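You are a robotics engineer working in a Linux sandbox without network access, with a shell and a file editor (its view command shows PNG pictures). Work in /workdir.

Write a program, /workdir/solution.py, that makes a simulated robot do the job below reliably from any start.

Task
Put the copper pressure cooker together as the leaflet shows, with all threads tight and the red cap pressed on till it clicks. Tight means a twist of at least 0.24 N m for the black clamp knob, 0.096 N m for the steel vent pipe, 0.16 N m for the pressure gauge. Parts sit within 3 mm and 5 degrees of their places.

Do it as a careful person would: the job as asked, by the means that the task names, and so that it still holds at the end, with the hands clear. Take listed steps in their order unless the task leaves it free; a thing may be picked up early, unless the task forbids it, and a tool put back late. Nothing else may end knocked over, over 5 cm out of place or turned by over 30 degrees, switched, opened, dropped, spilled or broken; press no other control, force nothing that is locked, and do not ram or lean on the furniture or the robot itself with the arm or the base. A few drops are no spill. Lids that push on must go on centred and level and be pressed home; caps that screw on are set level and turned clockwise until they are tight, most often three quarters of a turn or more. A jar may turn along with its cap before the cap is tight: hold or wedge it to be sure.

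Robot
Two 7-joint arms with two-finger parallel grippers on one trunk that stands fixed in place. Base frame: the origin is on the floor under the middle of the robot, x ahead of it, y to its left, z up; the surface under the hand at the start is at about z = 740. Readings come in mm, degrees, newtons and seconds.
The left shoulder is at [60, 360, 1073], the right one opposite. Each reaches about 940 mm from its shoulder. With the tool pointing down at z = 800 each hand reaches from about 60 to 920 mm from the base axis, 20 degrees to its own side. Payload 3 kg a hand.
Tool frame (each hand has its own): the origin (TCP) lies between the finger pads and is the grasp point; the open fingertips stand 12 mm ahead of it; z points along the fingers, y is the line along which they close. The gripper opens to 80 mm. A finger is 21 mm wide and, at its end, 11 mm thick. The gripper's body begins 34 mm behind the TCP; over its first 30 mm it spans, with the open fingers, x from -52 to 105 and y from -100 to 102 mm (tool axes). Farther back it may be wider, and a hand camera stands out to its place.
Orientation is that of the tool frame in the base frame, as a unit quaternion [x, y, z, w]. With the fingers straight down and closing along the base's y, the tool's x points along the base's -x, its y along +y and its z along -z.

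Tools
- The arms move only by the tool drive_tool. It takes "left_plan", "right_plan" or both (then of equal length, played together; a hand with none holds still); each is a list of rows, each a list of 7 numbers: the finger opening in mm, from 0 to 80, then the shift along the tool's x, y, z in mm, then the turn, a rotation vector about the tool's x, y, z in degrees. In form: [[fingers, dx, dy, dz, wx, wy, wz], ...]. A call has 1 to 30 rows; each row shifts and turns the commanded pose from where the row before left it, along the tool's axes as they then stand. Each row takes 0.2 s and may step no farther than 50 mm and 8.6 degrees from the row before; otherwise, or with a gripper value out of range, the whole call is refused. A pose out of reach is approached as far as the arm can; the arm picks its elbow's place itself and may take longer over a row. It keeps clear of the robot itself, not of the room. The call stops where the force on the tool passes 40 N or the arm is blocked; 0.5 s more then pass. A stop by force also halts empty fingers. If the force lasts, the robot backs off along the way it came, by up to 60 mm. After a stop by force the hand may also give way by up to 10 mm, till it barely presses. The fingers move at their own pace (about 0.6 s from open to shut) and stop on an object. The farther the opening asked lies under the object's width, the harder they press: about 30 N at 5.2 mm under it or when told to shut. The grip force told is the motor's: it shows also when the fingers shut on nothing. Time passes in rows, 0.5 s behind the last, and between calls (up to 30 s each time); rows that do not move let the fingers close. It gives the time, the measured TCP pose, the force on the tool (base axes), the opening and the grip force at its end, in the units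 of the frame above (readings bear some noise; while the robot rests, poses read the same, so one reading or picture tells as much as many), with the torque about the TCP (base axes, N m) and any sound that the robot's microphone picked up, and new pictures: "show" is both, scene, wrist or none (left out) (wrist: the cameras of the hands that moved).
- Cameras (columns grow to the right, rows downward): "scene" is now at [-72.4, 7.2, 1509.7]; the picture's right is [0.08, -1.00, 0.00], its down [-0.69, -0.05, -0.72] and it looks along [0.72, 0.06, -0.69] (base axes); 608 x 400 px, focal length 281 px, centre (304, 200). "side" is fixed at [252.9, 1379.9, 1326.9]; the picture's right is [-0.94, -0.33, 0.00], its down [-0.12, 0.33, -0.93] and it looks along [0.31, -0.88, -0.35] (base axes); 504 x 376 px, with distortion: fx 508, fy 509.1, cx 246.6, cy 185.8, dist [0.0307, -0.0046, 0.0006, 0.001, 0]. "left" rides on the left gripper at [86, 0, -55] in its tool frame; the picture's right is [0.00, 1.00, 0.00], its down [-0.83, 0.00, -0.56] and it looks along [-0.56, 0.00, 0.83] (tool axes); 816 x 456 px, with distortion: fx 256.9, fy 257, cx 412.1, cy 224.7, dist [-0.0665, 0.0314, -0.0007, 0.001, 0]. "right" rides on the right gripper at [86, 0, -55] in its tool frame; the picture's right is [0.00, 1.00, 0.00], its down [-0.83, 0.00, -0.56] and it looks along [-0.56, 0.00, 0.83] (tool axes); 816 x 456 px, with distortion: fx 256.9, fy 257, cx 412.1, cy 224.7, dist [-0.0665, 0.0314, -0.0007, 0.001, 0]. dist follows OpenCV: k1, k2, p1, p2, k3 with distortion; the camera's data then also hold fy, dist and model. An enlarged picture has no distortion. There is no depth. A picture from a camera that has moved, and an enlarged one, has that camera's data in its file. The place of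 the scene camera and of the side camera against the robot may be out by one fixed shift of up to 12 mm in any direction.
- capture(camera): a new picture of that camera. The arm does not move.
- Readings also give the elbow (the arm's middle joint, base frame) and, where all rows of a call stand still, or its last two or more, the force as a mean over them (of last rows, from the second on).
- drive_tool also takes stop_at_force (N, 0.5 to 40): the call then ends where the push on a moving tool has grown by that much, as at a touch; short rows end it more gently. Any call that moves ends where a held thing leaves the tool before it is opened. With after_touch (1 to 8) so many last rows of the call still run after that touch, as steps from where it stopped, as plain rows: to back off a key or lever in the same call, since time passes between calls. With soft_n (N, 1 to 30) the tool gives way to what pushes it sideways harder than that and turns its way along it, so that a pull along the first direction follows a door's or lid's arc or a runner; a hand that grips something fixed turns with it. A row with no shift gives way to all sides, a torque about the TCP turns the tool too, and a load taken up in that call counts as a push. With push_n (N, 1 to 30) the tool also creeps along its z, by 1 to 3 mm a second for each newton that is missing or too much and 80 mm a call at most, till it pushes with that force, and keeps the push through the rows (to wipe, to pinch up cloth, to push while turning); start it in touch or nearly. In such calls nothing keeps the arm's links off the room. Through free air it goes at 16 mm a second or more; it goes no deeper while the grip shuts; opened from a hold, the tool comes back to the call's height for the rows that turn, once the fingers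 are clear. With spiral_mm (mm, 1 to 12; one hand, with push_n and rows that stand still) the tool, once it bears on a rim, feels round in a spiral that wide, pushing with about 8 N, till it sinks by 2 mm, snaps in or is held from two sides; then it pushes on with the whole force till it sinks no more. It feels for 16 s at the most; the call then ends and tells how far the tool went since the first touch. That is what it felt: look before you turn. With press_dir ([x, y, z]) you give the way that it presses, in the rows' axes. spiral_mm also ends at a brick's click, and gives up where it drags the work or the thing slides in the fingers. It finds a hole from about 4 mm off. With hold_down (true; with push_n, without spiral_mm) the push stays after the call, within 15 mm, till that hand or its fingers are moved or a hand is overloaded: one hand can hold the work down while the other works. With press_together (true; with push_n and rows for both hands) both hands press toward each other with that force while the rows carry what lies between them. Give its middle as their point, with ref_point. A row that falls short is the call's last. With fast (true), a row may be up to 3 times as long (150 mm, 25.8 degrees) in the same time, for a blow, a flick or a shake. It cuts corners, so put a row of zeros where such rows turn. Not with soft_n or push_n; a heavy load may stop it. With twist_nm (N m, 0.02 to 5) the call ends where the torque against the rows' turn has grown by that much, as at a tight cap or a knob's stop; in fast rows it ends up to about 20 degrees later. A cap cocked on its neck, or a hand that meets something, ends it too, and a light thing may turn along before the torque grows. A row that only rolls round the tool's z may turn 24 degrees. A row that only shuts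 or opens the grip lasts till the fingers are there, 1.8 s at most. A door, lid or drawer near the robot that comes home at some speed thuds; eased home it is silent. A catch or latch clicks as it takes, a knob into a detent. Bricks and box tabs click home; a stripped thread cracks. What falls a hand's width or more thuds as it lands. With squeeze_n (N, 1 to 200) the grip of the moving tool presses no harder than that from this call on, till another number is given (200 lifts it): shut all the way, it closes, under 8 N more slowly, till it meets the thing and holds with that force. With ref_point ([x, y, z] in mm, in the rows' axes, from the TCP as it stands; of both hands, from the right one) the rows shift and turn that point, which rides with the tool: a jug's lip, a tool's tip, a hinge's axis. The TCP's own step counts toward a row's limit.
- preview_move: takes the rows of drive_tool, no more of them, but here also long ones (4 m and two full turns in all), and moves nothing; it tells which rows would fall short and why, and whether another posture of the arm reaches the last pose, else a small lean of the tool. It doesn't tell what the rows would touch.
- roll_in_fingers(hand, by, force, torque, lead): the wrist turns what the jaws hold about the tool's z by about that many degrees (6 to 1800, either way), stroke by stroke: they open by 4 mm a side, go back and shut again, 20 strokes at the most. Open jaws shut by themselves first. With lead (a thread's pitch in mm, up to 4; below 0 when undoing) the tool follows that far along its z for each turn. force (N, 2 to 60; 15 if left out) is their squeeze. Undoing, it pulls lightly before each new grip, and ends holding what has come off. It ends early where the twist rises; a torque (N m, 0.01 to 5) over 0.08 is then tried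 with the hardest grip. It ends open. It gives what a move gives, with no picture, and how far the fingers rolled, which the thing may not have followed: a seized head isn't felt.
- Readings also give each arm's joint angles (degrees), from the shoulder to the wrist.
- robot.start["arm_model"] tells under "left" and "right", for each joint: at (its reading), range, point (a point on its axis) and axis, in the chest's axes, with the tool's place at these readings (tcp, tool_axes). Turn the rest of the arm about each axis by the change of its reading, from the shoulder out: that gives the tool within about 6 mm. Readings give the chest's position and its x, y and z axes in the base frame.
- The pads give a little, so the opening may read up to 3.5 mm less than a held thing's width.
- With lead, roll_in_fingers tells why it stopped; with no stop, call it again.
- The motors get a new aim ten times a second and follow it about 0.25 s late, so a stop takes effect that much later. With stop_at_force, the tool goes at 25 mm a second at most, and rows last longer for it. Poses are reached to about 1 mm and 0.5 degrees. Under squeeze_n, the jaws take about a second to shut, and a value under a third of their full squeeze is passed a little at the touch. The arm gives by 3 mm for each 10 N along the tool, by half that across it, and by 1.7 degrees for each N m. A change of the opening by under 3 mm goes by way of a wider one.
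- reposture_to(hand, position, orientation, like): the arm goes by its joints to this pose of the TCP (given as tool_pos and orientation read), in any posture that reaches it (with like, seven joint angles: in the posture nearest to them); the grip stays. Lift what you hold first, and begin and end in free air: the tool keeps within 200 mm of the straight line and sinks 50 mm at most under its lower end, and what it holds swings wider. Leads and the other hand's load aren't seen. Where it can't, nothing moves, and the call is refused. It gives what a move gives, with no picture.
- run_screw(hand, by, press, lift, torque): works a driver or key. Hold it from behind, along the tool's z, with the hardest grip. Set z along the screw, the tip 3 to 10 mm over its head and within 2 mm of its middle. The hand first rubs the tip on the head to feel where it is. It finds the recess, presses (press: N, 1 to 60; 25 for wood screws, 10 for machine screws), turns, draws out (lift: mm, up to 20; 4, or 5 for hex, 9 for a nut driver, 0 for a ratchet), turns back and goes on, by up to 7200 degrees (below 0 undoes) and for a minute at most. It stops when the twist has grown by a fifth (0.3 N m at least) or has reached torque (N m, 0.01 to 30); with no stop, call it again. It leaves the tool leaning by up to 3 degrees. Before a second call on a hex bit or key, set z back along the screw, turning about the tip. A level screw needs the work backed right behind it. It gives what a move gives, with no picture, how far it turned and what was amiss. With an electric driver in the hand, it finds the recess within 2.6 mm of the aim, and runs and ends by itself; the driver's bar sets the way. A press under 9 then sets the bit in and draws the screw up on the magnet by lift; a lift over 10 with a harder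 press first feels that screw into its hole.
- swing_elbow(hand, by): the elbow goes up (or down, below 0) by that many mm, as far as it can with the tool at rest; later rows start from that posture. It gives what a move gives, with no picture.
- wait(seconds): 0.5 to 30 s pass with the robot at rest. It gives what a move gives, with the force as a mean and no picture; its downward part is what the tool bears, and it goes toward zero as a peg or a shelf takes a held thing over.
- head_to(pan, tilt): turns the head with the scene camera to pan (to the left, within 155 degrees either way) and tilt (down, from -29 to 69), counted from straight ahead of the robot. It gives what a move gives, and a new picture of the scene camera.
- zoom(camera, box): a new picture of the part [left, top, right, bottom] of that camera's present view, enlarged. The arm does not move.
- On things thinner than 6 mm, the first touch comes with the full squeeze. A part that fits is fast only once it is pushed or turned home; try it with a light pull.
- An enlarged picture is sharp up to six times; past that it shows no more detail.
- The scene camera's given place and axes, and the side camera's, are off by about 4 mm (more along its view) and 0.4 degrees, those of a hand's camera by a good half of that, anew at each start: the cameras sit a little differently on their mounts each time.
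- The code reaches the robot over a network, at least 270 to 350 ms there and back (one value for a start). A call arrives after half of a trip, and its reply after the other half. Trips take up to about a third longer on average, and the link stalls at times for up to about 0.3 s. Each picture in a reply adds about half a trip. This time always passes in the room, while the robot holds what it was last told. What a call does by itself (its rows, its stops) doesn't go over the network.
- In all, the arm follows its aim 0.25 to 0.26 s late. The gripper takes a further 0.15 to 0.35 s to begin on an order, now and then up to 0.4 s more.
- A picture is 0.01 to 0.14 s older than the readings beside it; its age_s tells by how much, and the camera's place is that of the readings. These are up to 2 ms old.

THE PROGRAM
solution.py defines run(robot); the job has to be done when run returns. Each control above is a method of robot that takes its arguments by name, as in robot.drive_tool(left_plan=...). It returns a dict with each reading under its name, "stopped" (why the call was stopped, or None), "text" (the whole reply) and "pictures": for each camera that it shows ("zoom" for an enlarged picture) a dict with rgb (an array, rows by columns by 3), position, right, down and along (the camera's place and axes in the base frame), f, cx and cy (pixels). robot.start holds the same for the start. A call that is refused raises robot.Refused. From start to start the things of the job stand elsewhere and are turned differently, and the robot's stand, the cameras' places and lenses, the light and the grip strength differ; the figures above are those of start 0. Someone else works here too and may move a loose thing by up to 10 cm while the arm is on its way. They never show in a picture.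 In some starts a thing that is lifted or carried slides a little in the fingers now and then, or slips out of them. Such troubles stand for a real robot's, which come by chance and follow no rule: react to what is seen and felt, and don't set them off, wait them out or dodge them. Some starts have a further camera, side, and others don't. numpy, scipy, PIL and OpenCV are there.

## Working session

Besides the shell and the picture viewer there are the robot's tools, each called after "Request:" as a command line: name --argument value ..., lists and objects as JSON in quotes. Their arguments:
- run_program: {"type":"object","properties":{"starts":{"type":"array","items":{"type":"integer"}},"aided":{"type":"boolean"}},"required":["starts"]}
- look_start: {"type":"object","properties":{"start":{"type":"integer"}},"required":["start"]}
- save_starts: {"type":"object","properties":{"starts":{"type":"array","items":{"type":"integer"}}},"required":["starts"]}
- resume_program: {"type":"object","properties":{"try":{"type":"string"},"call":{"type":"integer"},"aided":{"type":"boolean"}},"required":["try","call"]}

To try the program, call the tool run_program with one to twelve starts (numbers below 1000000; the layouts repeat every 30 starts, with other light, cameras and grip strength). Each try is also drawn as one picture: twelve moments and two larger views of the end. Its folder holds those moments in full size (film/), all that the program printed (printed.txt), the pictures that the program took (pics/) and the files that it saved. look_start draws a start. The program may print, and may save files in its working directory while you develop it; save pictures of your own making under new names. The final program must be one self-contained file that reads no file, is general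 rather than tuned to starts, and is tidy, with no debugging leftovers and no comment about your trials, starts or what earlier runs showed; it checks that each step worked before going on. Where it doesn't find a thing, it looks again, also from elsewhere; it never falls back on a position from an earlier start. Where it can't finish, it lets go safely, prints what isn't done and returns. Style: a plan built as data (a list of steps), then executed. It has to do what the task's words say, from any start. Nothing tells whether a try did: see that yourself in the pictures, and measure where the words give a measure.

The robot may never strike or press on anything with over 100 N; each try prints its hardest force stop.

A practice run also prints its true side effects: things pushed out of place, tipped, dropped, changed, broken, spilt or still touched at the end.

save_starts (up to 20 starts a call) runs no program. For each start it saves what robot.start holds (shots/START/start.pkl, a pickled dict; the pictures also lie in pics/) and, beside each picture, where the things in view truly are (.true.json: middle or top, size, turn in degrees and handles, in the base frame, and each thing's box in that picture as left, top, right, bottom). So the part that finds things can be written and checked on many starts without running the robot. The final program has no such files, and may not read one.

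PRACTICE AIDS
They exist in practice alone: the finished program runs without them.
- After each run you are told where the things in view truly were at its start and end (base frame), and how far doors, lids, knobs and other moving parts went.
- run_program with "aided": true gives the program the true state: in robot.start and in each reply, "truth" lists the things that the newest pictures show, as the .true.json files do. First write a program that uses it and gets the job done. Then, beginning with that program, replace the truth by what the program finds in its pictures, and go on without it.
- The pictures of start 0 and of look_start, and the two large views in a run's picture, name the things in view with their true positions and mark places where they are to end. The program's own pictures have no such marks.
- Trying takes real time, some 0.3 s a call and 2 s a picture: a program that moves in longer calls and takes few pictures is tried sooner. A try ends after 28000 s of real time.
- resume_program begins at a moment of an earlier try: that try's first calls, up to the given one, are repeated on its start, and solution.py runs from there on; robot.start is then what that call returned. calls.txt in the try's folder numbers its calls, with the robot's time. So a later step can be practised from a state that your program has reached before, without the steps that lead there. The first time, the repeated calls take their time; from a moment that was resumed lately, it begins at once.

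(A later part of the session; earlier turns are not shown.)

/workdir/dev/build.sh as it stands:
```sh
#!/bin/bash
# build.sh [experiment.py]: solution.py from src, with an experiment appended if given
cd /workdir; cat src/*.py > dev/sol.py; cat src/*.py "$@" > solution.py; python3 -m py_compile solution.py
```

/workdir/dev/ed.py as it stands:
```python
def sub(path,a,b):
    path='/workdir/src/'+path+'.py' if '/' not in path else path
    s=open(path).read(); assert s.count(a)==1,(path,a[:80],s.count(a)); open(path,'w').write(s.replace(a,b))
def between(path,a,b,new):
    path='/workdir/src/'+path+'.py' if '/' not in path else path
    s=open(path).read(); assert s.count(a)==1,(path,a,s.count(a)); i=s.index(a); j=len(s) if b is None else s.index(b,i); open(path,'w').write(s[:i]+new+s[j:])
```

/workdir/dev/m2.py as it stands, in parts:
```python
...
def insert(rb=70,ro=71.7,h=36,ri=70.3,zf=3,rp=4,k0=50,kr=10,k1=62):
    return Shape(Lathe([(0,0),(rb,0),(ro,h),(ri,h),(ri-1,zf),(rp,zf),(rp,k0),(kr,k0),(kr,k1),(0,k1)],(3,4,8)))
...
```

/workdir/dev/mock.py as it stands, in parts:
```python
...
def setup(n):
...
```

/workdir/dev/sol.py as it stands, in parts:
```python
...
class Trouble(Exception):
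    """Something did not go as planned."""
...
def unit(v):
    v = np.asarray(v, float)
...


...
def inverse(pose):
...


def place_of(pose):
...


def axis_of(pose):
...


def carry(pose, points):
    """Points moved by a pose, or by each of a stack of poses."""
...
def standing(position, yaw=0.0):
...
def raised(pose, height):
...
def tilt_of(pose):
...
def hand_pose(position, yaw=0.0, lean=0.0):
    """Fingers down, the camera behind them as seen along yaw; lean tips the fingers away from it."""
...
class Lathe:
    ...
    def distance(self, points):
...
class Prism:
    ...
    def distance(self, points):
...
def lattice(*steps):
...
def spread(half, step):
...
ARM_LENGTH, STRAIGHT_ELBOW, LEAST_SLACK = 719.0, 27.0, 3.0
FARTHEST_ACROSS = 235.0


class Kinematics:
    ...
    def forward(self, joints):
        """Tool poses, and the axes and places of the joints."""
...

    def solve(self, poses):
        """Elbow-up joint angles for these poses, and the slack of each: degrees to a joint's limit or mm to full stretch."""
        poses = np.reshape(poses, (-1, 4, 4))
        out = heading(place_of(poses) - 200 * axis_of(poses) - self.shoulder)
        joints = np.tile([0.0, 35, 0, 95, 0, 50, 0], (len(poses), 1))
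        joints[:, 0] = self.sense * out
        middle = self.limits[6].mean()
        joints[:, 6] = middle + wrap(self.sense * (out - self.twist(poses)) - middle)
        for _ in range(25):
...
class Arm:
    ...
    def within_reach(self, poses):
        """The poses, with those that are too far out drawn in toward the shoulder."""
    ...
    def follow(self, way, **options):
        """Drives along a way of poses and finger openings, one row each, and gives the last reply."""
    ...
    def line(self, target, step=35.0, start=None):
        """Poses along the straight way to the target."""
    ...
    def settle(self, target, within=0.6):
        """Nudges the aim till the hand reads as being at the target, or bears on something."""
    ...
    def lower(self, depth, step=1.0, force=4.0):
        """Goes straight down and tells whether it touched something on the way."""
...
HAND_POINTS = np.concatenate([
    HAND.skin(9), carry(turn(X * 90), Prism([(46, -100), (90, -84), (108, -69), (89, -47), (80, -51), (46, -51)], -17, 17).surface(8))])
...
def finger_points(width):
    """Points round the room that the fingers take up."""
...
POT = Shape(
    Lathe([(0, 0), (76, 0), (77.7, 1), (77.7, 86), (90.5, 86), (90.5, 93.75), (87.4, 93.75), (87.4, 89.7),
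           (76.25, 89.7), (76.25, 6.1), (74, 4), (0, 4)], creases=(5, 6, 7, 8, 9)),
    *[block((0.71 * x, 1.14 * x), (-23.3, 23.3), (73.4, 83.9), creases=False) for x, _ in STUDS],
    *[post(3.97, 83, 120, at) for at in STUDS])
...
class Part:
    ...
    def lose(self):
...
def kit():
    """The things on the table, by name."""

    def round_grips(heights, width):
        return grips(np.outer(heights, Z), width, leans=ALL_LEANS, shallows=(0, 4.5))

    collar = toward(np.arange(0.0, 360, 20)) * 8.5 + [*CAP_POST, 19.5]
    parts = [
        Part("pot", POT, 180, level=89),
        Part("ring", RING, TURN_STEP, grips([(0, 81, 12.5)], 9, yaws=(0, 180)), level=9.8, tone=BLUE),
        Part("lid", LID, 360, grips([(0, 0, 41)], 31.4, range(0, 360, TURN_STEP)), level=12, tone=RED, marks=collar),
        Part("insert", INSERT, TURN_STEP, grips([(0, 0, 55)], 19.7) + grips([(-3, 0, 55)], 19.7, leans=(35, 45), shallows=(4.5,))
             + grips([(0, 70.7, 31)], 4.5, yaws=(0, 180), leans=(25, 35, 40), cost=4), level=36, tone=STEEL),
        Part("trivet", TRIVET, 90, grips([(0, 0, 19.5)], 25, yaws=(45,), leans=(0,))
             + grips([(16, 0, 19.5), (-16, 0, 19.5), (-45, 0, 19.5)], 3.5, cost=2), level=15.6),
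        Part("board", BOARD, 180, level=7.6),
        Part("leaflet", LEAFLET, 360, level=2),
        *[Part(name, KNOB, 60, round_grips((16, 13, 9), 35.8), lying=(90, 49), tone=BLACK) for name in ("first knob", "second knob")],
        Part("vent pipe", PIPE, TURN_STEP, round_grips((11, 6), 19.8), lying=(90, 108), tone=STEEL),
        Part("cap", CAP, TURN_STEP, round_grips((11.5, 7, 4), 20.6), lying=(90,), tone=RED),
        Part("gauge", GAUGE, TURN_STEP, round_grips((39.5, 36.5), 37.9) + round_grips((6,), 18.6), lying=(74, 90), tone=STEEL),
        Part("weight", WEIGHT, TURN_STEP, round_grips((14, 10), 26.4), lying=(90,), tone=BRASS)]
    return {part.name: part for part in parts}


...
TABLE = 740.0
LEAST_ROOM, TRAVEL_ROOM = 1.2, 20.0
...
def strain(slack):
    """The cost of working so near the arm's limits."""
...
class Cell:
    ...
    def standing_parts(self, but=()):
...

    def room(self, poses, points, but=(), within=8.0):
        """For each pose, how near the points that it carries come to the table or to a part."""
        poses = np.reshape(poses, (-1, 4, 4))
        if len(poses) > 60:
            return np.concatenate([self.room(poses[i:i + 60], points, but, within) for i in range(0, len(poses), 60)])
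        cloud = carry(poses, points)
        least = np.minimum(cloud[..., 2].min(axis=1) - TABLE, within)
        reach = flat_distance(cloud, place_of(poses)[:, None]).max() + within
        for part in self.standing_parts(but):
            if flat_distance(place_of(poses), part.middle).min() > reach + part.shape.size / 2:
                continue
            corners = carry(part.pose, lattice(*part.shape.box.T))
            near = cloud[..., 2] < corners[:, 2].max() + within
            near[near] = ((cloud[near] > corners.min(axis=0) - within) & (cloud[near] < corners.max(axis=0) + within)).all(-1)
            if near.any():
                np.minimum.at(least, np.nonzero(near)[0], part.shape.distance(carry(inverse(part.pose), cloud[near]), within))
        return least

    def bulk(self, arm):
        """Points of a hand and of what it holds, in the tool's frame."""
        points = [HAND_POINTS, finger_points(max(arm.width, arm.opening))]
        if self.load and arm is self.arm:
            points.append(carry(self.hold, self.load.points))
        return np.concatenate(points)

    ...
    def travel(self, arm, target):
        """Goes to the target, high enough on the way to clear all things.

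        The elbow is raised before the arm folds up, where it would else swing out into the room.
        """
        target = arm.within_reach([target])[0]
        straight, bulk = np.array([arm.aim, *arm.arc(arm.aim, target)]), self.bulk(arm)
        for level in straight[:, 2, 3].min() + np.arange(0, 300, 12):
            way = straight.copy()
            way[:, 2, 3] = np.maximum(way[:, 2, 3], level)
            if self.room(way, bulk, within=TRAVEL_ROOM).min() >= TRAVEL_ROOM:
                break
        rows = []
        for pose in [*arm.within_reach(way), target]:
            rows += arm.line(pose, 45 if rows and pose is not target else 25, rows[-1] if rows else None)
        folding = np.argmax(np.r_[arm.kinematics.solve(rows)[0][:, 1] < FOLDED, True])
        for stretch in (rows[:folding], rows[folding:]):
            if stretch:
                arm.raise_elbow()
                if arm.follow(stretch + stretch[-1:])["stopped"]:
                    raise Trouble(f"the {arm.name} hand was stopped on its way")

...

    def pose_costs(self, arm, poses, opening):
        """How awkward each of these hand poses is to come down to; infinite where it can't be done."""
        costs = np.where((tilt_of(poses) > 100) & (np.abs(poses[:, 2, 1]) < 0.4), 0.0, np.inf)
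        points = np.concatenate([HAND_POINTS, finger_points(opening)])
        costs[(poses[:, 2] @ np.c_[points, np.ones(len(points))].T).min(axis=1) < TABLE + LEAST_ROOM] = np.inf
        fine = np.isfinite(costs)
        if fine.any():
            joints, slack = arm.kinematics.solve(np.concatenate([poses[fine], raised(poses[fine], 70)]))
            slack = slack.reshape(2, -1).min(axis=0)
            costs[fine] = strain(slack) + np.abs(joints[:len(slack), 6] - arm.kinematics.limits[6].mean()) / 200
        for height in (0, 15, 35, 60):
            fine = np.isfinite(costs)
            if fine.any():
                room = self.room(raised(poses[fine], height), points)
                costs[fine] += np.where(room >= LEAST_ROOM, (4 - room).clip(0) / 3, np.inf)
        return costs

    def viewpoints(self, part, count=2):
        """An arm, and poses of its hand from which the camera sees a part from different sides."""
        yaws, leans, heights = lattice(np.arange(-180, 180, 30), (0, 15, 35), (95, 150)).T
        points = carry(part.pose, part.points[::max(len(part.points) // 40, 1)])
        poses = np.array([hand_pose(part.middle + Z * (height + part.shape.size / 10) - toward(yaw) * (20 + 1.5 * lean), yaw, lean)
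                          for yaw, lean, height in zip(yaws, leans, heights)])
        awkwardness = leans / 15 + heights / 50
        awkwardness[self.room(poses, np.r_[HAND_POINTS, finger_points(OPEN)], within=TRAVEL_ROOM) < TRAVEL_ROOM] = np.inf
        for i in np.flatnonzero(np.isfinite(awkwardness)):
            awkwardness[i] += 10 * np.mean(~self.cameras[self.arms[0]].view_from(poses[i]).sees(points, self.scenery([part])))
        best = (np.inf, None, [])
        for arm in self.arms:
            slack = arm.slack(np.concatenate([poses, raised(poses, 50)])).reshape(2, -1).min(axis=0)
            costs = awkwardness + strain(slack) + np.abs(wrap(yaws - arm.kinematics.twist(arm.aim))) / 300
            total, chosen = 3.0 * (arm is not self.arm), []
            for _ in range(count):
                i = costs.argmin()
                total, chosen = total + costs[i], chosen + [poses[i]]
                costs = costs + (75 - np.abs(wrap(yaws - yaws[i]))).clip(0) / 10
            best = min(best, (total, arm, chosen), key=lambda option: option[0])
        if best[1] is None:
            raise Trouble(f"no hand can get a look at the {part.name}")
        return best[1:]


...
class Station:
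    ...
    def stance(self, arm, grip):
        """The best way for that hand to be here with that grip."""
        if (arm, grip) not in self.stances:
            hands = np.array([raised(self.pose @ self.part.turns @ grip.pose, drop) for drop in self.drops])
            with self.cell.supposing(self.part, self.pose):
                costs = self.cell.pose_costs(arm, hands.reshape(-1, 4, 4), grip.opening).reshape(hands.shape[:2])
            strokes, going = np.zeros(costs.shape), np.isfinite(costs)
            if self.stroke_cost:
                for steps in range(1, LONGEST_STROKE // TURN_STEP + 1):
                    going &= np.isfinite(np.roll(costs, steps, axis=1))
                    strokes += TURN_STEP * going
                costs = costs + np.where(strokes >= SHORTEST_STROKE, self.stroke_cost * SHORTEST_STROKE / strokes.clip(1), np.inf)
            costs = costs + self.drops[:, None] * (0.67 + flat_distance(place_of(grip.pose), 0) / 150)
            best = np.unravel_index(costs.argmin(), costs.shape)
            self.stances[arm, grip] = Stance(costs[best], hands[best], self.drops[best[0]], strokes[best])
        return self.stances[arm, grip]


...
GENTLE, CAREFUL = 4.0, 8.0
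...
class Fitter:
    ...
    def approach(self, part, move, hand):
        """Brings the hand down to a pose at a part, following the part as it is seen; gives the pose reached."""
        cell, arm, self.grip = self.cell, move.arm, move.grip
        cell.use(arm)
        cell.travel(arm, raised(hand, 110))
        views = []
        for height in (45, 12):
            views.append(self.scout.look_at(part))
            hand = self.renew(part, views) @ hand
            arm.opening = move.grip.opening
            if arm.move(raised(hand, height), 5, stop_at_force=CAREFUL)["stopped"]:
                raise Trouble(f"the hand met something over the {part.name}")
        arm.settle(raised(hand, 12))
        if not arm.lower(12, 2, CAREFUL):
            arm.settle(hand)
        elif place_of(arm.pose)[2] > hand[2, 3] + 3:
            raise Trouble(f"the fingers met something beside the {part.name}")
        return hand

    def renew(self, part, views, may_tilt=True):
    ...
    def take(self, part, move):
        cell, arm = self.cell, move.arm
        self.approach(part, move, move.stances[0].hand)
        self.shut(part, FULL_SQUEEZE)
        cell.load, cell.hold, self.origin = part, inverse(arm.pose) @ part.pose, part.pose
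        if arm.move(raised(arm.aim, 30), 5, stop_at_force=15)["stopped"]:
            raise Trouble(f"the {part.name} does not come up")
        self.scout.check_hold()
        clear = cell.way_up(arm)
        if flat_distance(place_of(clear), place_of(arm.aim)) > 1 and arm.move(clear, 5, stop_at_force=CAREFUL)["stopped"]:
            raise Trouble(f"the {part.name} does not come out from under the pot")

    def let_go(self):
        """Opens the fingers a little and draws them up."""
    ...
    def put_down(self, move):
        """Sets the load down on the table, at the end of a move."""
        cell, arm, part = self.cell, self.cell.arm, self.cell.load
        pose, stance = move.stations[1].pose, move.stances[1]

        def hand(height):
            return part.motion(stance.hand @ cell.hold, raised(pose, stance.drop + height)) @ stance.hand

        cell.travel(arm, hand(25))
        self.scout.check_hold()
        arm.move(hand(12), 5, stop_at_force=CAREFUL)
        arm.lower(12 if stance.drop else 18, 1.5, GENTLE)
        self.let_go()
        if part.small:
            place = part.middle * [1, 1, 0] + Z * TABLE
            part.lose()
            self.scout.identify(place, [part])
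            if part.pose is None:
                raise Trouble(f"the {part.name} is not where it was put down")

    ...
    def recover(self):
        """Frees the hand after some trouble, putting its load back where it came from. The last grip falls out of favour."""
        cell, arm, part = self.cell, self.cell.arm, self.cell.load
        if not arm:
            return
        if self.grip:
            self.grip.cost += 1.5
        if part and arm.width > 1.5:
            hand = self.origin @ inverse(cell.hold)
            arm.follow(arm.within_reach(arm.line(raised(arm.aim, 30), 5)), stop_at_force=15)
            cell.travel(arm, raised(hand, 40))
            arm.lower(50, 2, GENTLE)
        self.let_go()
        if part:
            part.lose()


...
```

```bash
cd /workdir; sed -n '/MOUNT trivet/,$p' runs/033_start22/log.txt | grep -v "large [lbrit][eonr]" | cut -c1-180 | awk 'NR<=22 || /MOUNT lid/{f=(NR>22)} NR<=22 || f' | head -75
```

```text
[181s c58 cpu96] MOUNT trivet
[181s c58 cpu145]   move trivet l0/0d36(33) w3.5 at [739.7 145.9 744.3]
[216s c60 cpu146]   track trivet [860.3 374.8 740.2] T1.4 y37.8 d[-0.1 -0.7  0.2] r[ 0.5 -1.2 -0. ] s0.56
[220s c62 cpu147]   track trivet [862.3 375.1 744.7] T8.2 y37.8 d[ 0.5  0.5 -0.2] r[-0.1 -6.5 -0.2] s0.29 FAILED
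[220s c62 cpu147]   TROUBLE the trivet is not where it was
[220s c62 cpu147] RECOVER 
[264s c86 cpu148]   large pot [739.8 146.1 739.4] T0.4 y-90.0
[264s c86 cpu149]   large ring [697.2 402.3 740.1] T0.3 y-0.0
[264s c86 cpu150]   large lid [ 695.5 -194.1  740.1] T0.1 y-41.8
[264s c86 cpu157] MOUNT trivet
[264s c86 cpu192]   move trivet l35/35(9) w3.5 at [786. 588. 740.]
[303s c90 cpu193]   track trivet [939.4 414.  739.5] T0.6 y40.7 d[ 1.4  0.  -0.5] r[ 0.4 -0.5 -0. ] s0.73
[308s c92 cpu193]   track trivet [939.  413.7 740.1] T1.4 y40.7 d[-0.3 -0.3  0.5] r[ 0.9 -1.1 -0. ] s0.78
[310s c93 cpu193]    ! drive_tool ['stopped in row 3 (left hand): the arm was blocked (forearm on something outside); the commanded pose is now th']
[310s c93 cpu193]   TROUBLE the hand met something over the trivet
[310s c93 cpu193] RECOVER 
[346s c116 cpu194]   large pot [737.1 148.  739.4] T0.4 y-89.5
[346s c116 cpu195]   large ring [697.  402.1 740.5] T0.2 y-0.0
[346s c116 cpu196]   large lid [ 695.4 -194.   740.1] T0.1 y-41.7
[346s c116 cpu201] MOUNT trivet
[346s c116 cpu235]   move trivet l35/35(11) w3.5 at [786. 588. 740.]
[384s c119 cpu235]   track trivet [939.4 414.1 739.8] T0.6 y40.7 d[ 0.5 -0.4 -0.2] r[ 0.4 -0.5  0.1] s0.72
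[688s c276 cpu271] MOUNT lid
[700s c282 cpu272]   track pot [742.9 143.3 741.2] T0.2 y-88.6 d[-0.3 -0.5  0.2] r[ 0.  -0.2  0.2] s0.51
[700s c282 cpu276]   move lid r25/25(4) w31.4 at [742.6 143.2 835.2]
[716s c286 cpu277]   track lid [ 695.2 -194.1  739.8] T0.1 y-41.8 d[-0.2 -0.2 -0.2] r[ 0.1  0.1 -0. ] s0.89
[721s c288 cpu277]   track lid [ 695.3 -194.   740. ] T0.1 y-41.7 d[0.1 0.  0.1] r[0.1 0.  0. ] s0.85
[730s c293 cpu277]   lower 12.0 touch=False F[-0.1  0.1  0.2] [ 696.  -195.1  785.1]
[737s c298 cpu278]   hold lid  d[-0.4 -0.2 -0.2] r[-0.1 -0.2 -0. ] s0.77 w31.3
[742s c300 cpu279]   hold lid  d[ 0.1  0.  -0. ] r[-0.  0. -0.] s0.75 w31.3
[746s c302 cpu279]   hold lid  d[0. 0. 0.] r[ 0.   0.1 -0. ] s0.76 w31.3
[755s c304 cpu279]   lower 28.9 touch=True F[-0.1 -0.9 -2.2] load [742.9 143.  834.3] T0.2 y-88.5
[755s c304 cpu279]   set_on [ 0.2  0.3 93.1] T0.2 y0.0 F [-0.1 -0.9 -2.2]  
[776s c315 cpu282]   track pot [742.5 142.9 741. ] T0.0 y-88.5 d[-0.4 -0.3 -0.2] r[-0.   0.   0.1] s0.37
[776s c315 cpu283]   track lid [743.2 143.1 834.2] T0.1 y-88.3 d[ 1.2  0.3 -1. ] r[-0.1  0.3  0.2] s0.76
[776s c315 cpu284]   INSPECTED lid [ 0.7  0.1 -0.8] [ 0.   0.  -0.2]  
[776s c315 cpu284] MOUNT first knob
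[776s c315 cpu284]   move first knob l0/0s165(1) w35.8 at [739.6 253.  854.4]
[786s c318 cpu284]   track first knob [713.1 413.6 740.9] T0.2 y22.7 d[-0.6  0.2  0.5] r[-0.2 -0.  -0.2] s0.71
[791s c320 cpu285]   track first knob [713.2 413.6 740.7] T0.3 y22.7 d[-0.  0.  0.] r[-0.3  0.  -0. ] s0.70
[798s c323 cpu285]   lower 12.0 touch=False F[0.4 0.3 0. ] [713.  413.8 759.3]
[804s c327 cpu286]   hold first knob  d[ 0.6  0.3 -0.7] r[-0.  -0.6 -0. ] s0.89 w34.8
[808s c330 cpu287]   track lid [743.4 143.1 834.2] T0.2 y-88.3 d[ 0.2 -0.1 -0. ] r[0.2 0.  0. ] s0.66
[808s c331 cpu288]   hold first knob  d[ 0. -0. -0.] r[ 0.  -0.  -0.1] s0.88 w34.8
[814s c334 cpu289]   track lid [743.4 143.  833.9] T0.1 y-88.4 d[-0.1 -0.1 -0.4] r[-0.1 -0.  -0.1] s0.66
[814s c335 cpu291]   hold first knob  d[ 0.1  0.  -0.1] r[-0.1  0.1 -0. ] s0.90 w34.8
[830s c342 cpu291]   lower 16.5 touch=False F[-0.2 -0.1 -0.6] load [739.3 253.2 847.9] T0.3 y31.5
[830s c342 cpu291]   TROUBLE the first knob finds nothing to rest on
[830s c342 cpu291] RECOVER 
[841s c345 cpu291]   lower 50.0 touch=True F[ 0.1 -0.6  0.5] load [714.6 414.6 741.3] T0.3 y22.4
[878s c368 cpu292]   large lid [743.2 143.  833.8] T0.1 y-88.5
[895s c373 cpu303]   id [717.5 417.5 740. ] first knob [714.7 413.9 740.2] T0.0 y23.0 mid [714.7 413.9 749.5] s0.54 tone 0.5 
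[895s c373 cpu303] MOUNT first knob
[895s c373 cpu305]   move first knob l8/8s150(2) w35.8 at [739.7 253.5 854. ]
[906s c375 cpu305]   track first knob [713.5 414.4 741.7] T0.4 y22.2 d[-1.2  0.6  1.5] r[-0.3 -0.2 -0.8] s0.75
[911s c377 cpu306]   track first knob [713.8 414.2 740.9] T0.3 y22.4 d[ 0.3 -0.2 -0.8] r[-0.2 -0.2  0.2] s0.72
[918s c380 cpu306]   lower 12.0 touch=False F[-0.2  0.4  0.6] [713.7 414.7 761.9]
[924s c384 cpu307]   hold first knob  d[0.7 0.2 0.1] r[ 0.1 -0.2 -0.2] s0.89 w34.8
[928s c387 cpu308]   track lid [743.5 143.5 834.1] T0.3 y-88.1 d[0.3 0.4 0.3] r[0.1 0.  0.5] s0.68
[928s c388 cpu309]   hold first knob  d[-0. -0.  0.] r[0.  0.1 0.1] s0.87 w34.8
[934s c391 cpu310]   track lid [743.4 143.6 834.4] T0.3 y-88.1 d[-0.1  0.1  0.2] r[0.1 0.  0. ] s0.68
[934s c392 cpu311]   hold first knob  d[ 0. -0. -0.] r[ 0. -0.  0.] s0.88 w34.8
[948s c397 cpu311]   lower 16.8 touch=False F[0.1 0.  0.2] load [740.  252.3 846.8] T0.3 y15.7
[948s c397 cpu311]   TROUBLE the first knob finds nothing to rest on
[948s c397 cpu311] RECOVER 
[959s c400 cpu311]   lower 50.0 touch=True F[0.3 0.9 0. ] load [713.9 414.8 741.2] T0.1 y22.1
[993s c422 cpu312]   large lid [743.1 143.2 833.9] T0.2 y-88.3
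[1012s c428 cpu321]   id [720.  417.5 740. ] first knob [715.1 414.3 740.3] T0.0 y10.5 mid [715.1 414.3 749.6] s0.54 tone 0.3 
[1025s c433 cpu326]   id [635. 575. 740.] second knob [631.7 563.1 740.3] T0.0 y29.1 mid [631.7 563.1 749.6] s0.54 tone 0.5 
[1025s c433 cpu327] MOUNT first knob
[1025s c433 cpu328]   move first knob l8/8s180(2) w35.8 at [739.7 253.1 853.8]
[1034s c435 cpu328]   track first knob [714.2 414.4 741.3] T0.3 y10.4 d[-0.8  0.2  1. ] r[-0.3 -0.  -0.1] s0.74
[1039s c437 cpu329]   track first knob [714.3 414.2 741.1] T1.0 y10.4 d[-0.1 -0.   0.2] r[-0.9 -0.3 -0.1] s0.72
[1045s c439 cpu329]   lower 12.0 touch=False F[ 0.  -0.1  0.2] [713.5 414.  760.7]
[1053s c445 cpu331]   hold first knob  d[ 0.9  0.1 -0. ] r[-0.1 -0.2  0.1] s0.83 w34.9
```

```bash
cd /workdir; sed -n '/\[384s/,/\[688s/p' runs/033_start22/log.txt | grep -E "pot|MOUNT|move|!|lower|STIR" | cut -c1-170 | head -60
```

```text
[395s c123 cpu235]   lower 12.0 touch=False F[ 1.2 -0.6  0.1] [906.7 386.4 772. ]
[396s c124 cpu235]    ! drive_tool ['stopped in row 4 (left hand): the arm was blocked (forearm on something outside); the commanded pose is now th']
[411s c131 cpu236]   lower 18.0 touch=True F[-0.4  0.3  0.5] load [786.4 588.9 738. ] T0.1 y-49.4
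[415s c133 cpu237]   move trivet l0/0d36(25) w25 at [737.1 147.9 744.1]
[434s c141 cpu238]   lower 12.0 touch=False F[-0.5 -0.2  0.4] [787.3 588.7 763.5]
[446s c149 cpu239]   track pot [741.9 143.6 740. ] T0.4 y-89.2 d[ 5.2 -4.5  0.7] r[0.1 0.3 0.3] s0.60
[451s c153 cpu240]   track pot [742.2 143.6 740.2] T0.3 y-89.1 d[ 0.5 -0.1  0.1] r[0.2 0.2 0. ] s0.60
[468s c161 cpu241]   lower 52.6 touch=False F[ 0.3  0.3 -0.9] load [741.5 143.8 787.1] T0.4 y-89.3
[471s c163 cpu241]   lower 5.9 touch=False F[-0.5  0.  -0.5] load [742.5 143.5 780.6] T0.4 y-89.3
[483s c171 cpu242]   track pot [741.7 143.1 739.6] T0.3 y-89.0 d[-0.2 -0.4 -0.6] r[-0.2  0.3  0.1] s0.59
[483s c171 cpu243] MOUNT insert
[483s c171 cpu247]   move insert r35/35d8(12) w19.7 at [741.8 143.1 760.9]
[513s c182 cpu247]   lower 12.0 touch=False F[-0.1 -0.2  0.2] [877.7 -52.1 802. ]
[522s c188 cpu248]   track pot [741.9 143.1 739.9] T0.1 y-89.0 d[ 0.2 -0.   0.3] r[ 0.   0.1 -0. ] s0.57
[527s c192 cpu249]   track pot [742.  143.4 740. ] T0.1 y-89.0 d[0.2 0.2 0.1] r[ 0.1  0.1 -0. ] s0.60
[544s c200 cpu250]   lower 64.4 touch=False F[-0.7  0.3 -1.7] load [741.6 143.3 774.8] T0.3 y31.2
[546s c201 cpu250]   lower 5.4 touch=False F[-0.1 -0.4 -1.6] load [742.1 143.8 768.5] T0.3 y31.2
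[568s c213 cpu251]   track pot [742.7 143.3 740.2] T0.2 y-88.5 d[ 0.5 -0.1  0.1] r[ 0.  -0.2  0.5] s0.64
[568s c213 cpu252] MOUNT ring
[568s c213 cpu254]   move second knob l8/0(1) w35.8 at [630. 564. 740.]
[588s c221 cpu255]   lower 12.0 touch=False F[ 0.1 -0.2 -0.2] [632.3 404.4 760.8]
[604s c229 cpu257]   lower 18.0 touch=True F[0.5 0.2 1.1] load [630.4 563.8 741.1] T0.2 y88.6
[616s c236 cpu266]   move ring l0/0d2(3) w9 at [742.4 143.2 830. ]
[641s c243 cpu267]   lower 12.0 touch=False F[ 0.   0.2 -0.7] [737.1 472.  755.8]
[652s c251 cpu268]   track pot [742.8 143.6 740. ] T0.1 y-88.6 d[ 0.1  0.2 -0.1] r[ 0.1  0.  -0.1] s0.60
[657s c255 cpu269]   track pot [742.7 143.7 740.1] T0.3 y-88.6 d[ 0.  -0.1  0.1] r[0.3 0.1 0. ] s0.59
[670s c263 cpu269]   lower 5.9 touch=False F[ 0.2  0.3 -0.5] load [743.  143.8 831. ] T0.4 y-28.3
[688s c276 cpu270]   track pot [743.  143.7 741. ] T0.4 y-88.8 d[-0.1 -0.2  0.9] r[ 0.2 -0.3 -0.2] s0.59
```

View /workdir/runs/033_start22/film.png

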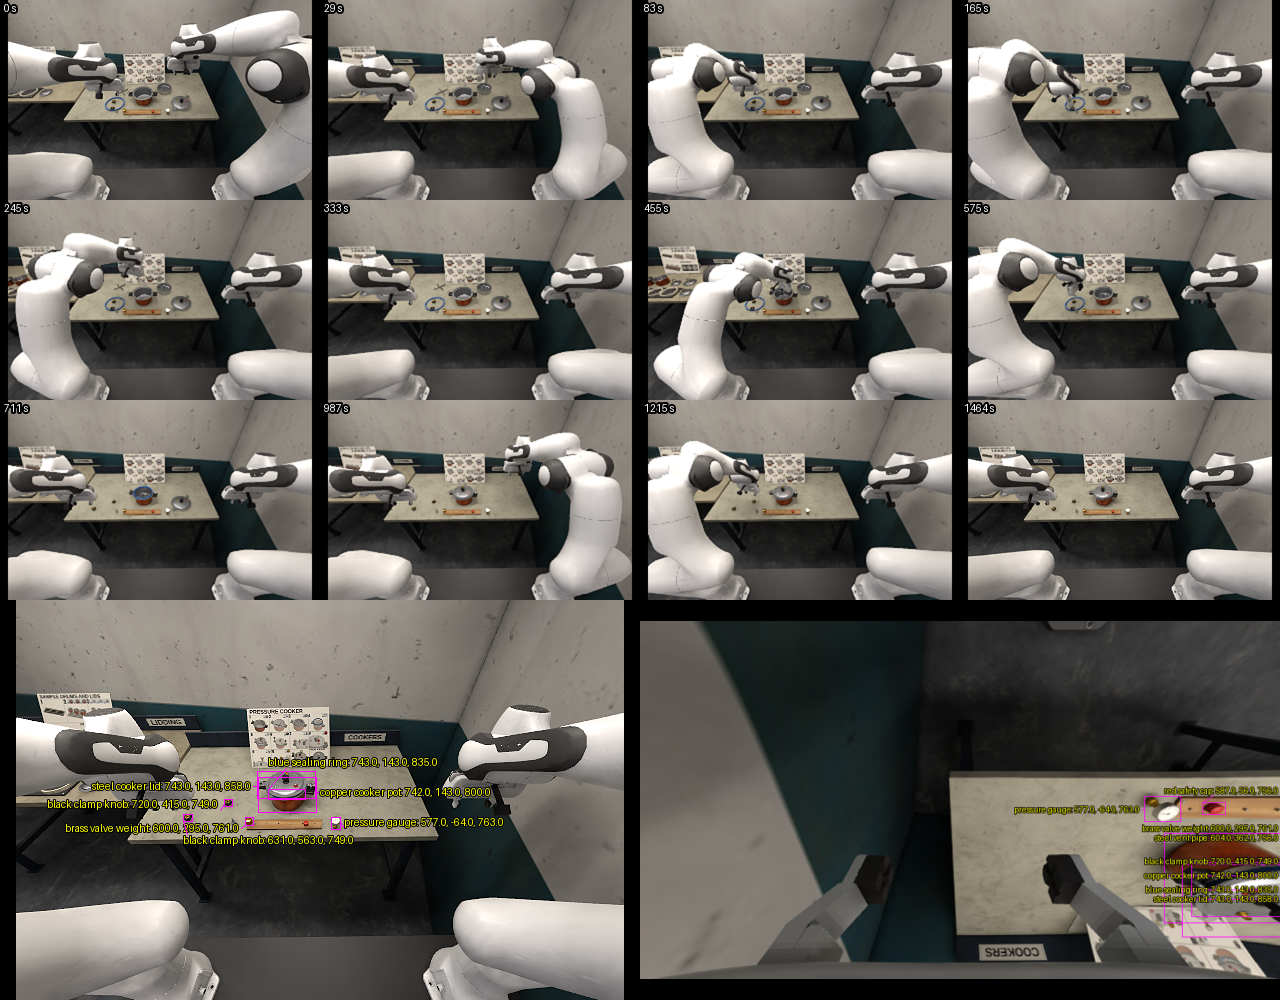

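```bash
cd /workdir; grep -E "  id \[.*mid" runs/033_start23/log.txt | cut -c1-150 | head -7; sed -n '/MOUNT vent/,/SCREW vent/p' runs/033_start23/log.txt | grep -v "large [lb]" | cut -c1-200 | head -48; echo; grep -A12 "MOUNT trivet" runs/033_start27/log.txt | cut -c1-200 | head -14; grep -E "snap|pop|INSPECTED cap" runs/033_start23/log.txt | cut -c1-150
```

```text
[89s c33 cpu58]   id [537.5 380.  740. ] first knob [539.2 377.3 740.1] T0.0 y12.4 mid [539.2 377.3 749.3] s0.69 tone 0.6 
[107s c37 cpu70]   id [677.5 422.5 740. ] second knob [677.4 418.9 740.3] T0.0 y37.0 mid [677.4 418.9 749.6] s0.68 tone 0.5 
[128s c42 cpu79]   id [597.5 127.5 747.6] weight [593.1 120.6 748.3] T0.0 y-0.0 mid [593.1 120.6 761.1] s0.86 tone 0.5 
[145s c46 cpu87]   id [582.5 345.  740. ] cap [584.1 343.2 739.8] T0.0 y0.0 mid [584.1 343.2 747.8] s0.85 tone 0.4 
[160s c50 cpu94]   id [602.5 180.  747.6] vent pipe [601.  180.8 748.1] T0.0 y0.0 mid [601.  180.8 764. ] s0.64 tone 0.8 
[175s c54 cpu98]   id [550.   5. 740.] gauge [548.4   4.3 740.4] T0.0 y-0.0 mid [548.4   4.3 763.3] s0.76 tone 0.2 
[1220s c548 cpu256]   id [607.5 175.  747.6] vent pipe [605.7 175.9 748.2] T0.0 y0.0 mid [605.7 175.9 764.1] s0.70 tone 0.6 
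[1118s c503 cpu242] MOUNT vent pipe
[1118s c503 cpu245]   move vent pipe l8/8s105(4) w19.8 at [711.5 188.9 857.1]
[1130s c506 cpu245]   track vent pipe [601.3 180.7 747.1] T0.4 y0.0 d[ 0.4 -0.1 -1. ] r[0.1 0.4 0. ] s0.72
[1134s c508 cpu246]   track vent pipe [600.9 180.8 747.7] T0.5 y-0.0 d[ 0.1 -0.1 -0.3] r[ 0.1  0.4 -0. ] s0.73
[1141s c511 cpu246]   lower 12.0 touch=False F[ 0.  -0.3  0.1] [600.4 180.7 761.7]
[1151s c515 cpu246]   TROUBLE the vent pipe does not come up
[1151s c515 cpu246] RECOVER 
[1154s c517 cpu246]    ! drive_tool ['stopped in row 3 (left hand): the force on the tool passed its limit at 41 N (the readings are from after the ']
[1154s c517 cpu246]   TROUBLE the left hand was stopped on its way
[1154s c517 cpu246] RECOVER 
[1156s c519 cpu246]    ! drive_tool ['stopped in row 3 (left hand): the force on the tool passed its limit at 49 N (the readings are from after the ']
[1156s c519 cpu246]   TROUBLE the left hand was stopped on its way
[1156s c519 cpu246] RECOVER 
[1165s c522 cpu246]   lower 50.0 touch=True F[-0.4 -0.1 -0.7] load [601.5 180.3 755.3] T0.2 y0.1
[1220s c548 cpu256]   id [607.5 175.  747.6] vent pipe [605.7 175.9 748.2] T0.0 y0.0 mid [605.7 175.9 764.1] s0.70 tone 0.6 
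[1220s c548 cpu256] MOUNT vent pipe
[1220s c548 cpu261]   move vent pipe l16/16s120(5) w19.8 at [711.8 189.  856.6]
[1233s c551 cpu261]   track vent pipe [605.9 175.8 747.2] T0.6 y-0.0 d[ 0.4 -0.2 -1. ] r[ 0.3  0.5 -0. ] s0.70
[1237s c553 cpu261]   track vent pipe [605.5 176.  748.3] T0.2 y0.0 d[-0.1  0.1  0.4] r[ 0.2 -0.1  0. ] s0.70
[1245s c557 cpu261]   lower 12.0 touch=False F[0.6 0.7 0. ] [602.1 177.  767.5]
[1251s c561 cpu262]   hold vent pipe  d[-1.2  0.1 -1.1] r[-0.2 -1.1  0.2] s0.89 w17.5
[1256s c565 cpu262]   track lid [740.7 144.7 833.7] T0.1 y-91.7 d[-0.2  0.   0.1] r[0.1 0.  0.1] s0.66
[1256s c566 cpu263]   hold vent pipe  d[-0.7 -0.   0.6] r[ 0.1 -0.  -0.1] s0.87 w17.5
[1261s c569 cpu264]   track lid [740.6 144.7 833.9] T0.1 y-91.7 d[-0.1  0.   0.3] r[-0. -0.  0.] s0.62
[1261s c570 cpu264]   hold vent pipe  d[ 0.  -0.  -0.1] r[-0.1 -0.   0.1] s0.87 w17.5
[1271s c574 cpu264]   lower 14.8 touch=True F[ 0.4 -0.8  0. ] load [712.1 189.6 857.2] T0.2 y13.4
[1275s c575 cpu264]   wind 119 T0.016 F[-3.8 -2.9  4.1] w17.5 gf39.0 off[ 0.6  2.1 18.7]
[1275s c575 cpu264]   set_on [-43.3 -30.9  23. ] T0.3 y-14.2 F [-3.8 -2.9  4.1]  
[1294s c586 cpu265]   track lid [740.2 145.5 834. ] T0.2 y-92.0 d[-0.3  0.8  0. ] r[-0.   0.1 -0.4] s0.77
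[1294s c586 cpu266]   track vent pipe [711.3 189.8 856.7] T0.2 y-106.2 d[-0.1 -0.1 -0.3] r[-0.1 -0.3 -0. ] s0.74
[1294s c586 cpu266]   INSPECTED vent pipe [-0.2 -0.1 -0.4] [ 0.   0.2 -0. ]  
[1294s c586 cpu266] SCREW vent pipe

[189s c58 cpu99] MOUNT trivet
[189s c58 cpu151]   move trivet l8/8d40(37) w3.5 at [740.    3.3 744. ]
[231s c63 cpu152]   track trivet [856.6 196.5 739.6] T0.8 y41.5 d[ 2.9  0.5 -0.1] r[-0.7 -0.4 -0.2] s0.63
[236s c65 cpu152]   track trivet [856.2 196.7 740.6] T1.5 y41.7 d[-0.5  0.4  1.1] r[-1.1 -1.   0.2] s0.58
[243s c68 cpu152]   lower 12.0 touch=False F[ 0.3 -0.6 -0.6] [845.8 209.5 763.8]
[248s c71 cpu153]    ! drive_tool ['stopped in row 7 (left hand): the held thing left the tool; the commanded pose is now the measured one']
[248s c71 cpu153]   TROUBLE the trivet does not come up
[248s c71 cpu153] RECOVER 
[287s c94 cpu154]   large pot [740.9   3.5 738.8] T0.0 y-90.2
[287s c94 cpu154]   large ring [686.8 312.8 739.8] T0.4 y-0.1
[287s c94 cpu155]   large lid [ 686.2 -368.9  740.1] T0.1 y125.6
[287s c94 cpu155]   large insert [ 870.  -190.7  739.5] T0.2 y-0.0
[287s c94 cpu157]   large trivet [852.7 198.4 739.8] T0.0 y41.5
--
[1535s c716 cpu280]   INSPECTED cap [ 0.1 -0.7 -1. ] [-0.2  0.4 -0. ]  
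[1559s c726 cpu281]    ! drive_tool ['heard: snap']
[1579s c736 cpu283]   INSPECTED cap [ 0.2 -0.7  0.4] [ 0.  -0.2  0. ]  
```

```bash
cd /workdir; python3 - <<'E'
import sys; sys.path.insert(0,'/workdir/dev')
from mock import *
np.set_printoptions(precision=2)
c=setup(0)
for a in c.arms:
    k=a.kinematics; j=np.array([[0,35,0,95,0,50,0.]]); T,ax,pt=k.forward(j); print(a.name,place_of(T[0]),axis_of(T[0])); print(np.c_[pt[0],ax[0]][3:])
a=c.arms[0]; H=hand_pose((906.7,386.4,772),40.7,35); j,s=a.kinematics.solve(H); T,ax,pt=a.kinematics.forward(j); print(j,s); print(np.c_[pt[0],ax[0]][3:])
pot=c.parts['pot']; P=standing((737,148,740),-89.5)
for t in (-90,-45,0,45,90): print(t,POT.distance(carry(inverse(P),[pt[0,5]+t*ax[0,5]]),200))
E
python3 - <<'E'
import cv2,numpy as np,glob
fs=sorted(glob.glob('/workdir/runs/033_start22/film/*')); print([f.split('/')[-1] for f in fs])
E
```

```text
left [744.18 359.86 893.92] [-0.  0. -1.]
[[ 308.95  359.86 1284.54    0.      1.      0.  ]
 [ 656.2   359.8  1100.92   -0.77    0.      0.64]
 [ 656.2   359.8  1100.92    0.      1.      0.  ]
 [ 744.19  359.85  993.92    0.     -0.      1.  ]]
right [ 744.1  -360.28  893.88] [-0.  0. -1.]
[[ 308.9  -360.13 1284.55    0.      1.      0.  ]
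 [ 656.06 -360.24 1100.89    0.77   -0.     -0.64]
 [ 656.06 -360.24 1100.89    0.      1.     -0.  ]
 [ 744.1  -360.28  993.88   -0.      0.     -1.  ]]
[[  2.88  73.11  -5.18  53.46 -36.    32.07  70.52]] [19.08]
[[ 386.34  350.85 1086.22    0.02    1.      0.09]
 [ 744.36  356.18  924.73   -0.8    -0.03    0.59]
 [ 744.36  356.18  924.73    0.37    0.76    0.54]
 [ 863.22  349.    853.92   -0.43   -0.37    0.82]]
-90 [38.98]
-45 [73.47]
0 [115.16]
45 [158.62]
90 [200.]
['00_0s.png', '01_29s.png', '02_83s.png', '03_165s.png', '04_245s.png', '05_333s.png', '06_455s.png', '07_575s.png', '08_711s.png', '09_987s.png', '10_1215s.png', '11_1464s.png']
```

Request:
save_starts --starts '[20,21,22,23,24,25,26,27,28,29]'

```text
shots/20: start.pkl, pics/000_scene.true.json, pics/000_right.true.json, pics/000_left.true.json, pics/000_side.true.json
shots/21: start.pkl, pics/000_scene.true.json, pics/000_right.true.json, pics/000_left.true.json, pics/000_side.true.json
shots/22: start.pkl, pics/000_scene.true.json, pics/000_right.true.json, pics/000_left.true.json, pics/000_side.true.json
shots/23: start.pkl, pics/000_scene.true.json, pics/000_right.true.json, pics/000_left.true.json, pics/000_side.true.json
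shots/24: start.pkl, pics/000_scene.true.json, pics/000_right.true.json, pics/000_left.true.json, pics/000_side.true.json
shots/25: start.pkl, pics/000_scene.true.json, pics/000_right.true.json, pics/000_left.true.json, pics/000_side.true.json
shots/26: start.pkl, pics/000_scene.true.json, pics/000_right.true.json, pics/000_left.true.json, pics/000_side.true.json
shots/27: start.pkl, pics/000_scene.true.json, pics/000_right.true.json, pics/000_left.true.json, pics/000_side.true.json
shots/28: start.pkl, pics/000_scene.true.json, pics/000_right.true.json, pics/000_left.true.json, pics/000_side.true.json
shots/29: start.pkl, pics/000_scene.true.json, pics/000_right.true.json, pics/000_left.true.json, pics/000_side.true.json
```

```bash
cd /workdir/dev; python3 - <<'E'
from ed import *
sub('d_arm','FARTHEST_ACROSS = 235.0\n','FARTHEST_ACROSS, FOREARM_RADIUS = 235.0, 52.0\n')
sub('d_arm','''    def solve(self, poses):''','''    def forearm(self, joints):
        """The middles of balls that together take up the room of the wrist and the forearm."""
        _, axes, points = self.forward(joints)
        ways = np.stack([axes[:, 5], unit(points[:, 3] - points[:, 5])], axis=1)
        return points[:, 5:6] + lattice(spread(84, 42), (0, 70, 140)) @ ways

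    def solve(self, poses):''')
between('g_cell','    def room(self, poses, points','    def bulk(self, arm):','''    def clearance(self, clouds, but, within):
        """For each cloud of points, how near it comes to the table or to a part."""
        least = np.minimum(clouds[..., 2].min(axis=1) - TABLE, within)
        lows, highs = (np.array([end(clouds[..., i]) for i in range(3)]) for end in (np.min, np.max))
        for part in self.standing_parts(but):
            corners = carry(part.pose, lattice(*part.shape.box.T))
            low, high = corners.min(axis=0) - within, corners.max(axis=0) + within
            if (lows < high).all() and (highs > low).all():
                near = clouds[..., 2] < high[2]
                near[near] = ((clouds[near] > low) & (clouds[near] < high)).all(axis=-1)
                np.minimum.at(least, np.nonzero(near)[0], part.shape.distance(carry(inverse(part.pose), clouds[near]), within))
        return least

    def room(self, poses, points, but=(), within=8.0):
        """For each pose, the clearance of the points that it carries."""
        poses = np.reshape(poses, (-1, 4, 4))
        return np.concatenate([self.clearance(carry(poses[i:i + 60], points), but, within) for i in range(0, len(poses), 60)])

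    def forearm_room(self, arm, joints):
        return self.clearance(arm.kinematics.forearm(joints), (), FOREARM_RADIUS + 2 * TRAVEL_ROOM) - FOREARM_RADIUS

''')
sub('g_cell','''            if self.room(way, bulk, within=TRAVEL_ROOM).min() >= TRAVEL_ROOM:
                break
''','''            if (self.room(way, bulk, within=TRAVEL_ROOM).min() >= TRAVEL_ROOM
                    and self.forearm_room(arm, arm.kinematics.solve(way)[0]).min() >= TRAVEL_ROOM):
                break
''')
between('g_cell','    def pose_costs(self, arm, poses, opening):','    def viewpoints(','''    def pose_costs(self, arm, poses, part, grip):
        """How awkward it is to come down to each of these hand poses and shut on a part; infinite where it can't be done."""
        costs = np.where((tilt_of(poses) > 100) & (np.abs(poses[:, 2, 1]) < 0.4), 0.0, np.inf)
        points = np.concatenate([HAND_POINTS, finger_points(grip.opening)])
        costs[(poses[:, 2] @ np.c_[points, np.ones(len(points))].T).min(axis=1) < TABLE + LEAST_ROOM] = np.inf
        fine = np.isfinite(costs)
        if fine.any():
            joints, slack = arm.kinematics.solve(np.concatenate([poses[fine], raised(poses[fine], 70)]))
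            joints = joints[:fine.sum()]
            slack = np.minimum(slack.reshape(2, -1).min(axis=0), self.forearm_room(arm, joints) / 2)
            costs[fine] = strain(slack) + np.abs(joints[:, 6] - arm.kinematics.limits[6].mean()) / 200
        for height, bulk, but in [(0, finger_points(grip.width), [part])] + [(height, points, []) for height in (0, 15, 35, 60)]:
            fine = np.isfinite(costs)
            if fine.any():
                room = self.room(raised(poses[fine], height), bulk, but)
                costs[fine] += np.where(room >= LEAST_ROOM, (4 - room).clip(0) / 3, np.inf)
        return costs

''')
sub('j_planner','hands.reshape(-1, 4, 4), grip.opening)','hands.reshape(-1, 4, 4), self.part, grip)')
sub('f_parts','(-45, 0, 19.5)], 3.5','(-45, 0, 19.5), (-58, 0, 19.5)], 3.5')
sub('k_fitter','''        if not arm.lower(12, 2, CAREFUL):
            arm.settle(hand)
        elif place_of(arm.pose)[2] > hand[2, 3] + 3:
            raise Trouble(f"the fingers met something beside the {part.name}")
        return hand
''','''        touched = arm.lower(12, 2, CAREFUL)
        if place_of(arm.pose)[2] > hand[2, 3] + (3 if touched else 5):
            raise Trouble(f"the hand met something beside the {part.name}")
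        if not touched:
            arm.settle(hand)
        return hand
''')
sub('k_fitter','''            raise Trouble(f"the {part.name} does not come up")
''','''            self.let_go()
            part.lose()
            raise Trouble(f"the {part.name} does not come up")
''')
sub('k_fitter','''        if part and arm.width > 1.5:
            hand = self.origin @ inverse(cell.hold)
            arm.follow(arm.within_reach(arm.line(raised(arm.aim, 30), 5)), stop_at_force=15)
            cell.travel(arm, raised(hand, 40))
''','''        if part and arm.width > 1.5 and not arm.follow(arm.within_reach(arm.line(raised(arm.aim, 30), 5)), stop_at_force=15)["stopped"]:
            cell.travel(arm, raised(self.origin @ inverse(cell.hold), 40))
''')
sub('k_fitter','''        """Frees the hand after some trouble, putting its load back where it came from. The last grip falls out of favour."""''','''        """Frees the hand after some trouble, and takes back its load unless that is stuck. The last grip falls out of favour."""''')
E
./build.sh; cd ..; grep -h "lower 12.0 touch=False" runs/033*/log.txt | wc -l; (timeout 570 python3 dev/mock.py 22 23 14 2 7 > /tmp/m1.txt 2>&1 &  timeout 570 python3 dev/mock.py 0 1 5 6 21 > /tmp/m2.txt 2>&1; wait); cat /tmp/m1.txt /tmp/m2.txt | cut -c1-520
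```

```text
180
22 [740. 146.] 104s |tri l0/0d36(34) |ins r35/35d8(12) |rin [aside second knob l9/0(1) ] l0/0d2(4) |lid r25/25(4) |fir l0/0s165(1) Sl0s240(3) |sec l0/0s165(1) Sl0s240(4) |ven l0/0s105(3) Sl0s105(7) |cap l0/0(1) Pl0(0) |gau l0/0s165(1) Sl0s240(4) |wei l0/0(0)
23 [740. 146.] 103s |tri l0/0d36(28) |ins r25/25(10) |rin l0/0d2(4) |lid r25/25(4) |fir l0/0s165(1) Sl0s240(3) |sec l0/0s165(1) Sl0s240(4) |ven l25/25s90(8) Sl0s105(7) |cap l0/0(1) Pl0(0) |gau l0/0s165(1) Sl0s240(4) |wei l8/8(1)
14 [776.  40.] 132s |tri l0/0(5) >[798. 516.]T0 l0/0d36(25) |ins r45/45(11) >[ 822. -168.]T0 r16/16(2) |rin l0/0d2(4) |lid r16/16(3) |fir l0/0s165(1) Sl0s240(4) |sec l16/16s60(5) Sr0s240(4) |ven l0/0s105(3) Sl0s105(7) |cap r0/0(1) Pr0(0) |gau l16/16s60(5) Sl25s105(11) |wei l8/8(1)
2 [776. -31.] 149s |tri l16/16(7) >[798. 492.]T0 l8/8d40(36) |ins r35/35d8(12) |rin l0/0d2(4) |lid r8/8(2) |fir l0/0s165(1) Sl0s240(4) |sec l25/25s45(11) Sr0s240(4) |ven l0/0s105(3) Sl0s105(7) |cap r0/0(1) Pr0(0) |gau r16/16s60(5) Sr35s120(11) |wei r1/25(4)
0 [740. 146.] 99s |tri l0/0d36(29) |ins r35/35d8(12) |rin l0/0d2(4) |lid r25/25(4) |fir l0/0s165(1) Sl0s240(3) |sec l0/0s165(1) Sl0s240(4) |ven l8/8s120(4) Sl0s105(7) |cap l0/0(1) Pl0(0) |gau l0/0s165(1) Sl0s240(4) |wei l8/8(1)
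1 [740.   4.] 165s |tri l0/0d36(36) |ins r25/25(4) |rin [aside first knob l8/0(2) ] l0/0d2(4) |lid r0/0(1) |fir l0/0s165(1) Sl0s240(4) |sec l16/16s90(4) Sr0s240(4) |ven r0/0s105(3) Sr0s105(7) |cap r0/0(1) Pr0(0) |gau r16/16s105(3) Sr25s135(9) |wei r8/8(1)
5 [740. -66.] 131s |tri l16/16d46(45) |ins r16/16(2) |rin l0/0d2(4) |lid r0/0(1) |fir l0/0s165(1) Sl0s240(4) |sec l25/25s45(9) Sr0s240(4) |ven l0/0s105(3) Sl0s105(7) |cap r0/0(2) Pr0(0) |gau r8/8s150(2) Sr8s150(6) |wei r8/8(3)
6 [776. 110.] 112s |tri l8/8(6) >[846. 300.]T0 l0/0d36(28) |ins r25/25(7) |rin [aside second knob l8/0(2) ] l0/0d2(4) |lid r25/25(4) |fir l0/0s165(1) Sl0s240(4) |sec l8/8s135(3) Sr8s135(7) |ven l0/0s105(3) Sl0s105(7) |cap l0/0(1) Pl0(0) |gau l8/8s75(3) Sl16s135(8) |wei l8/8(1)
```

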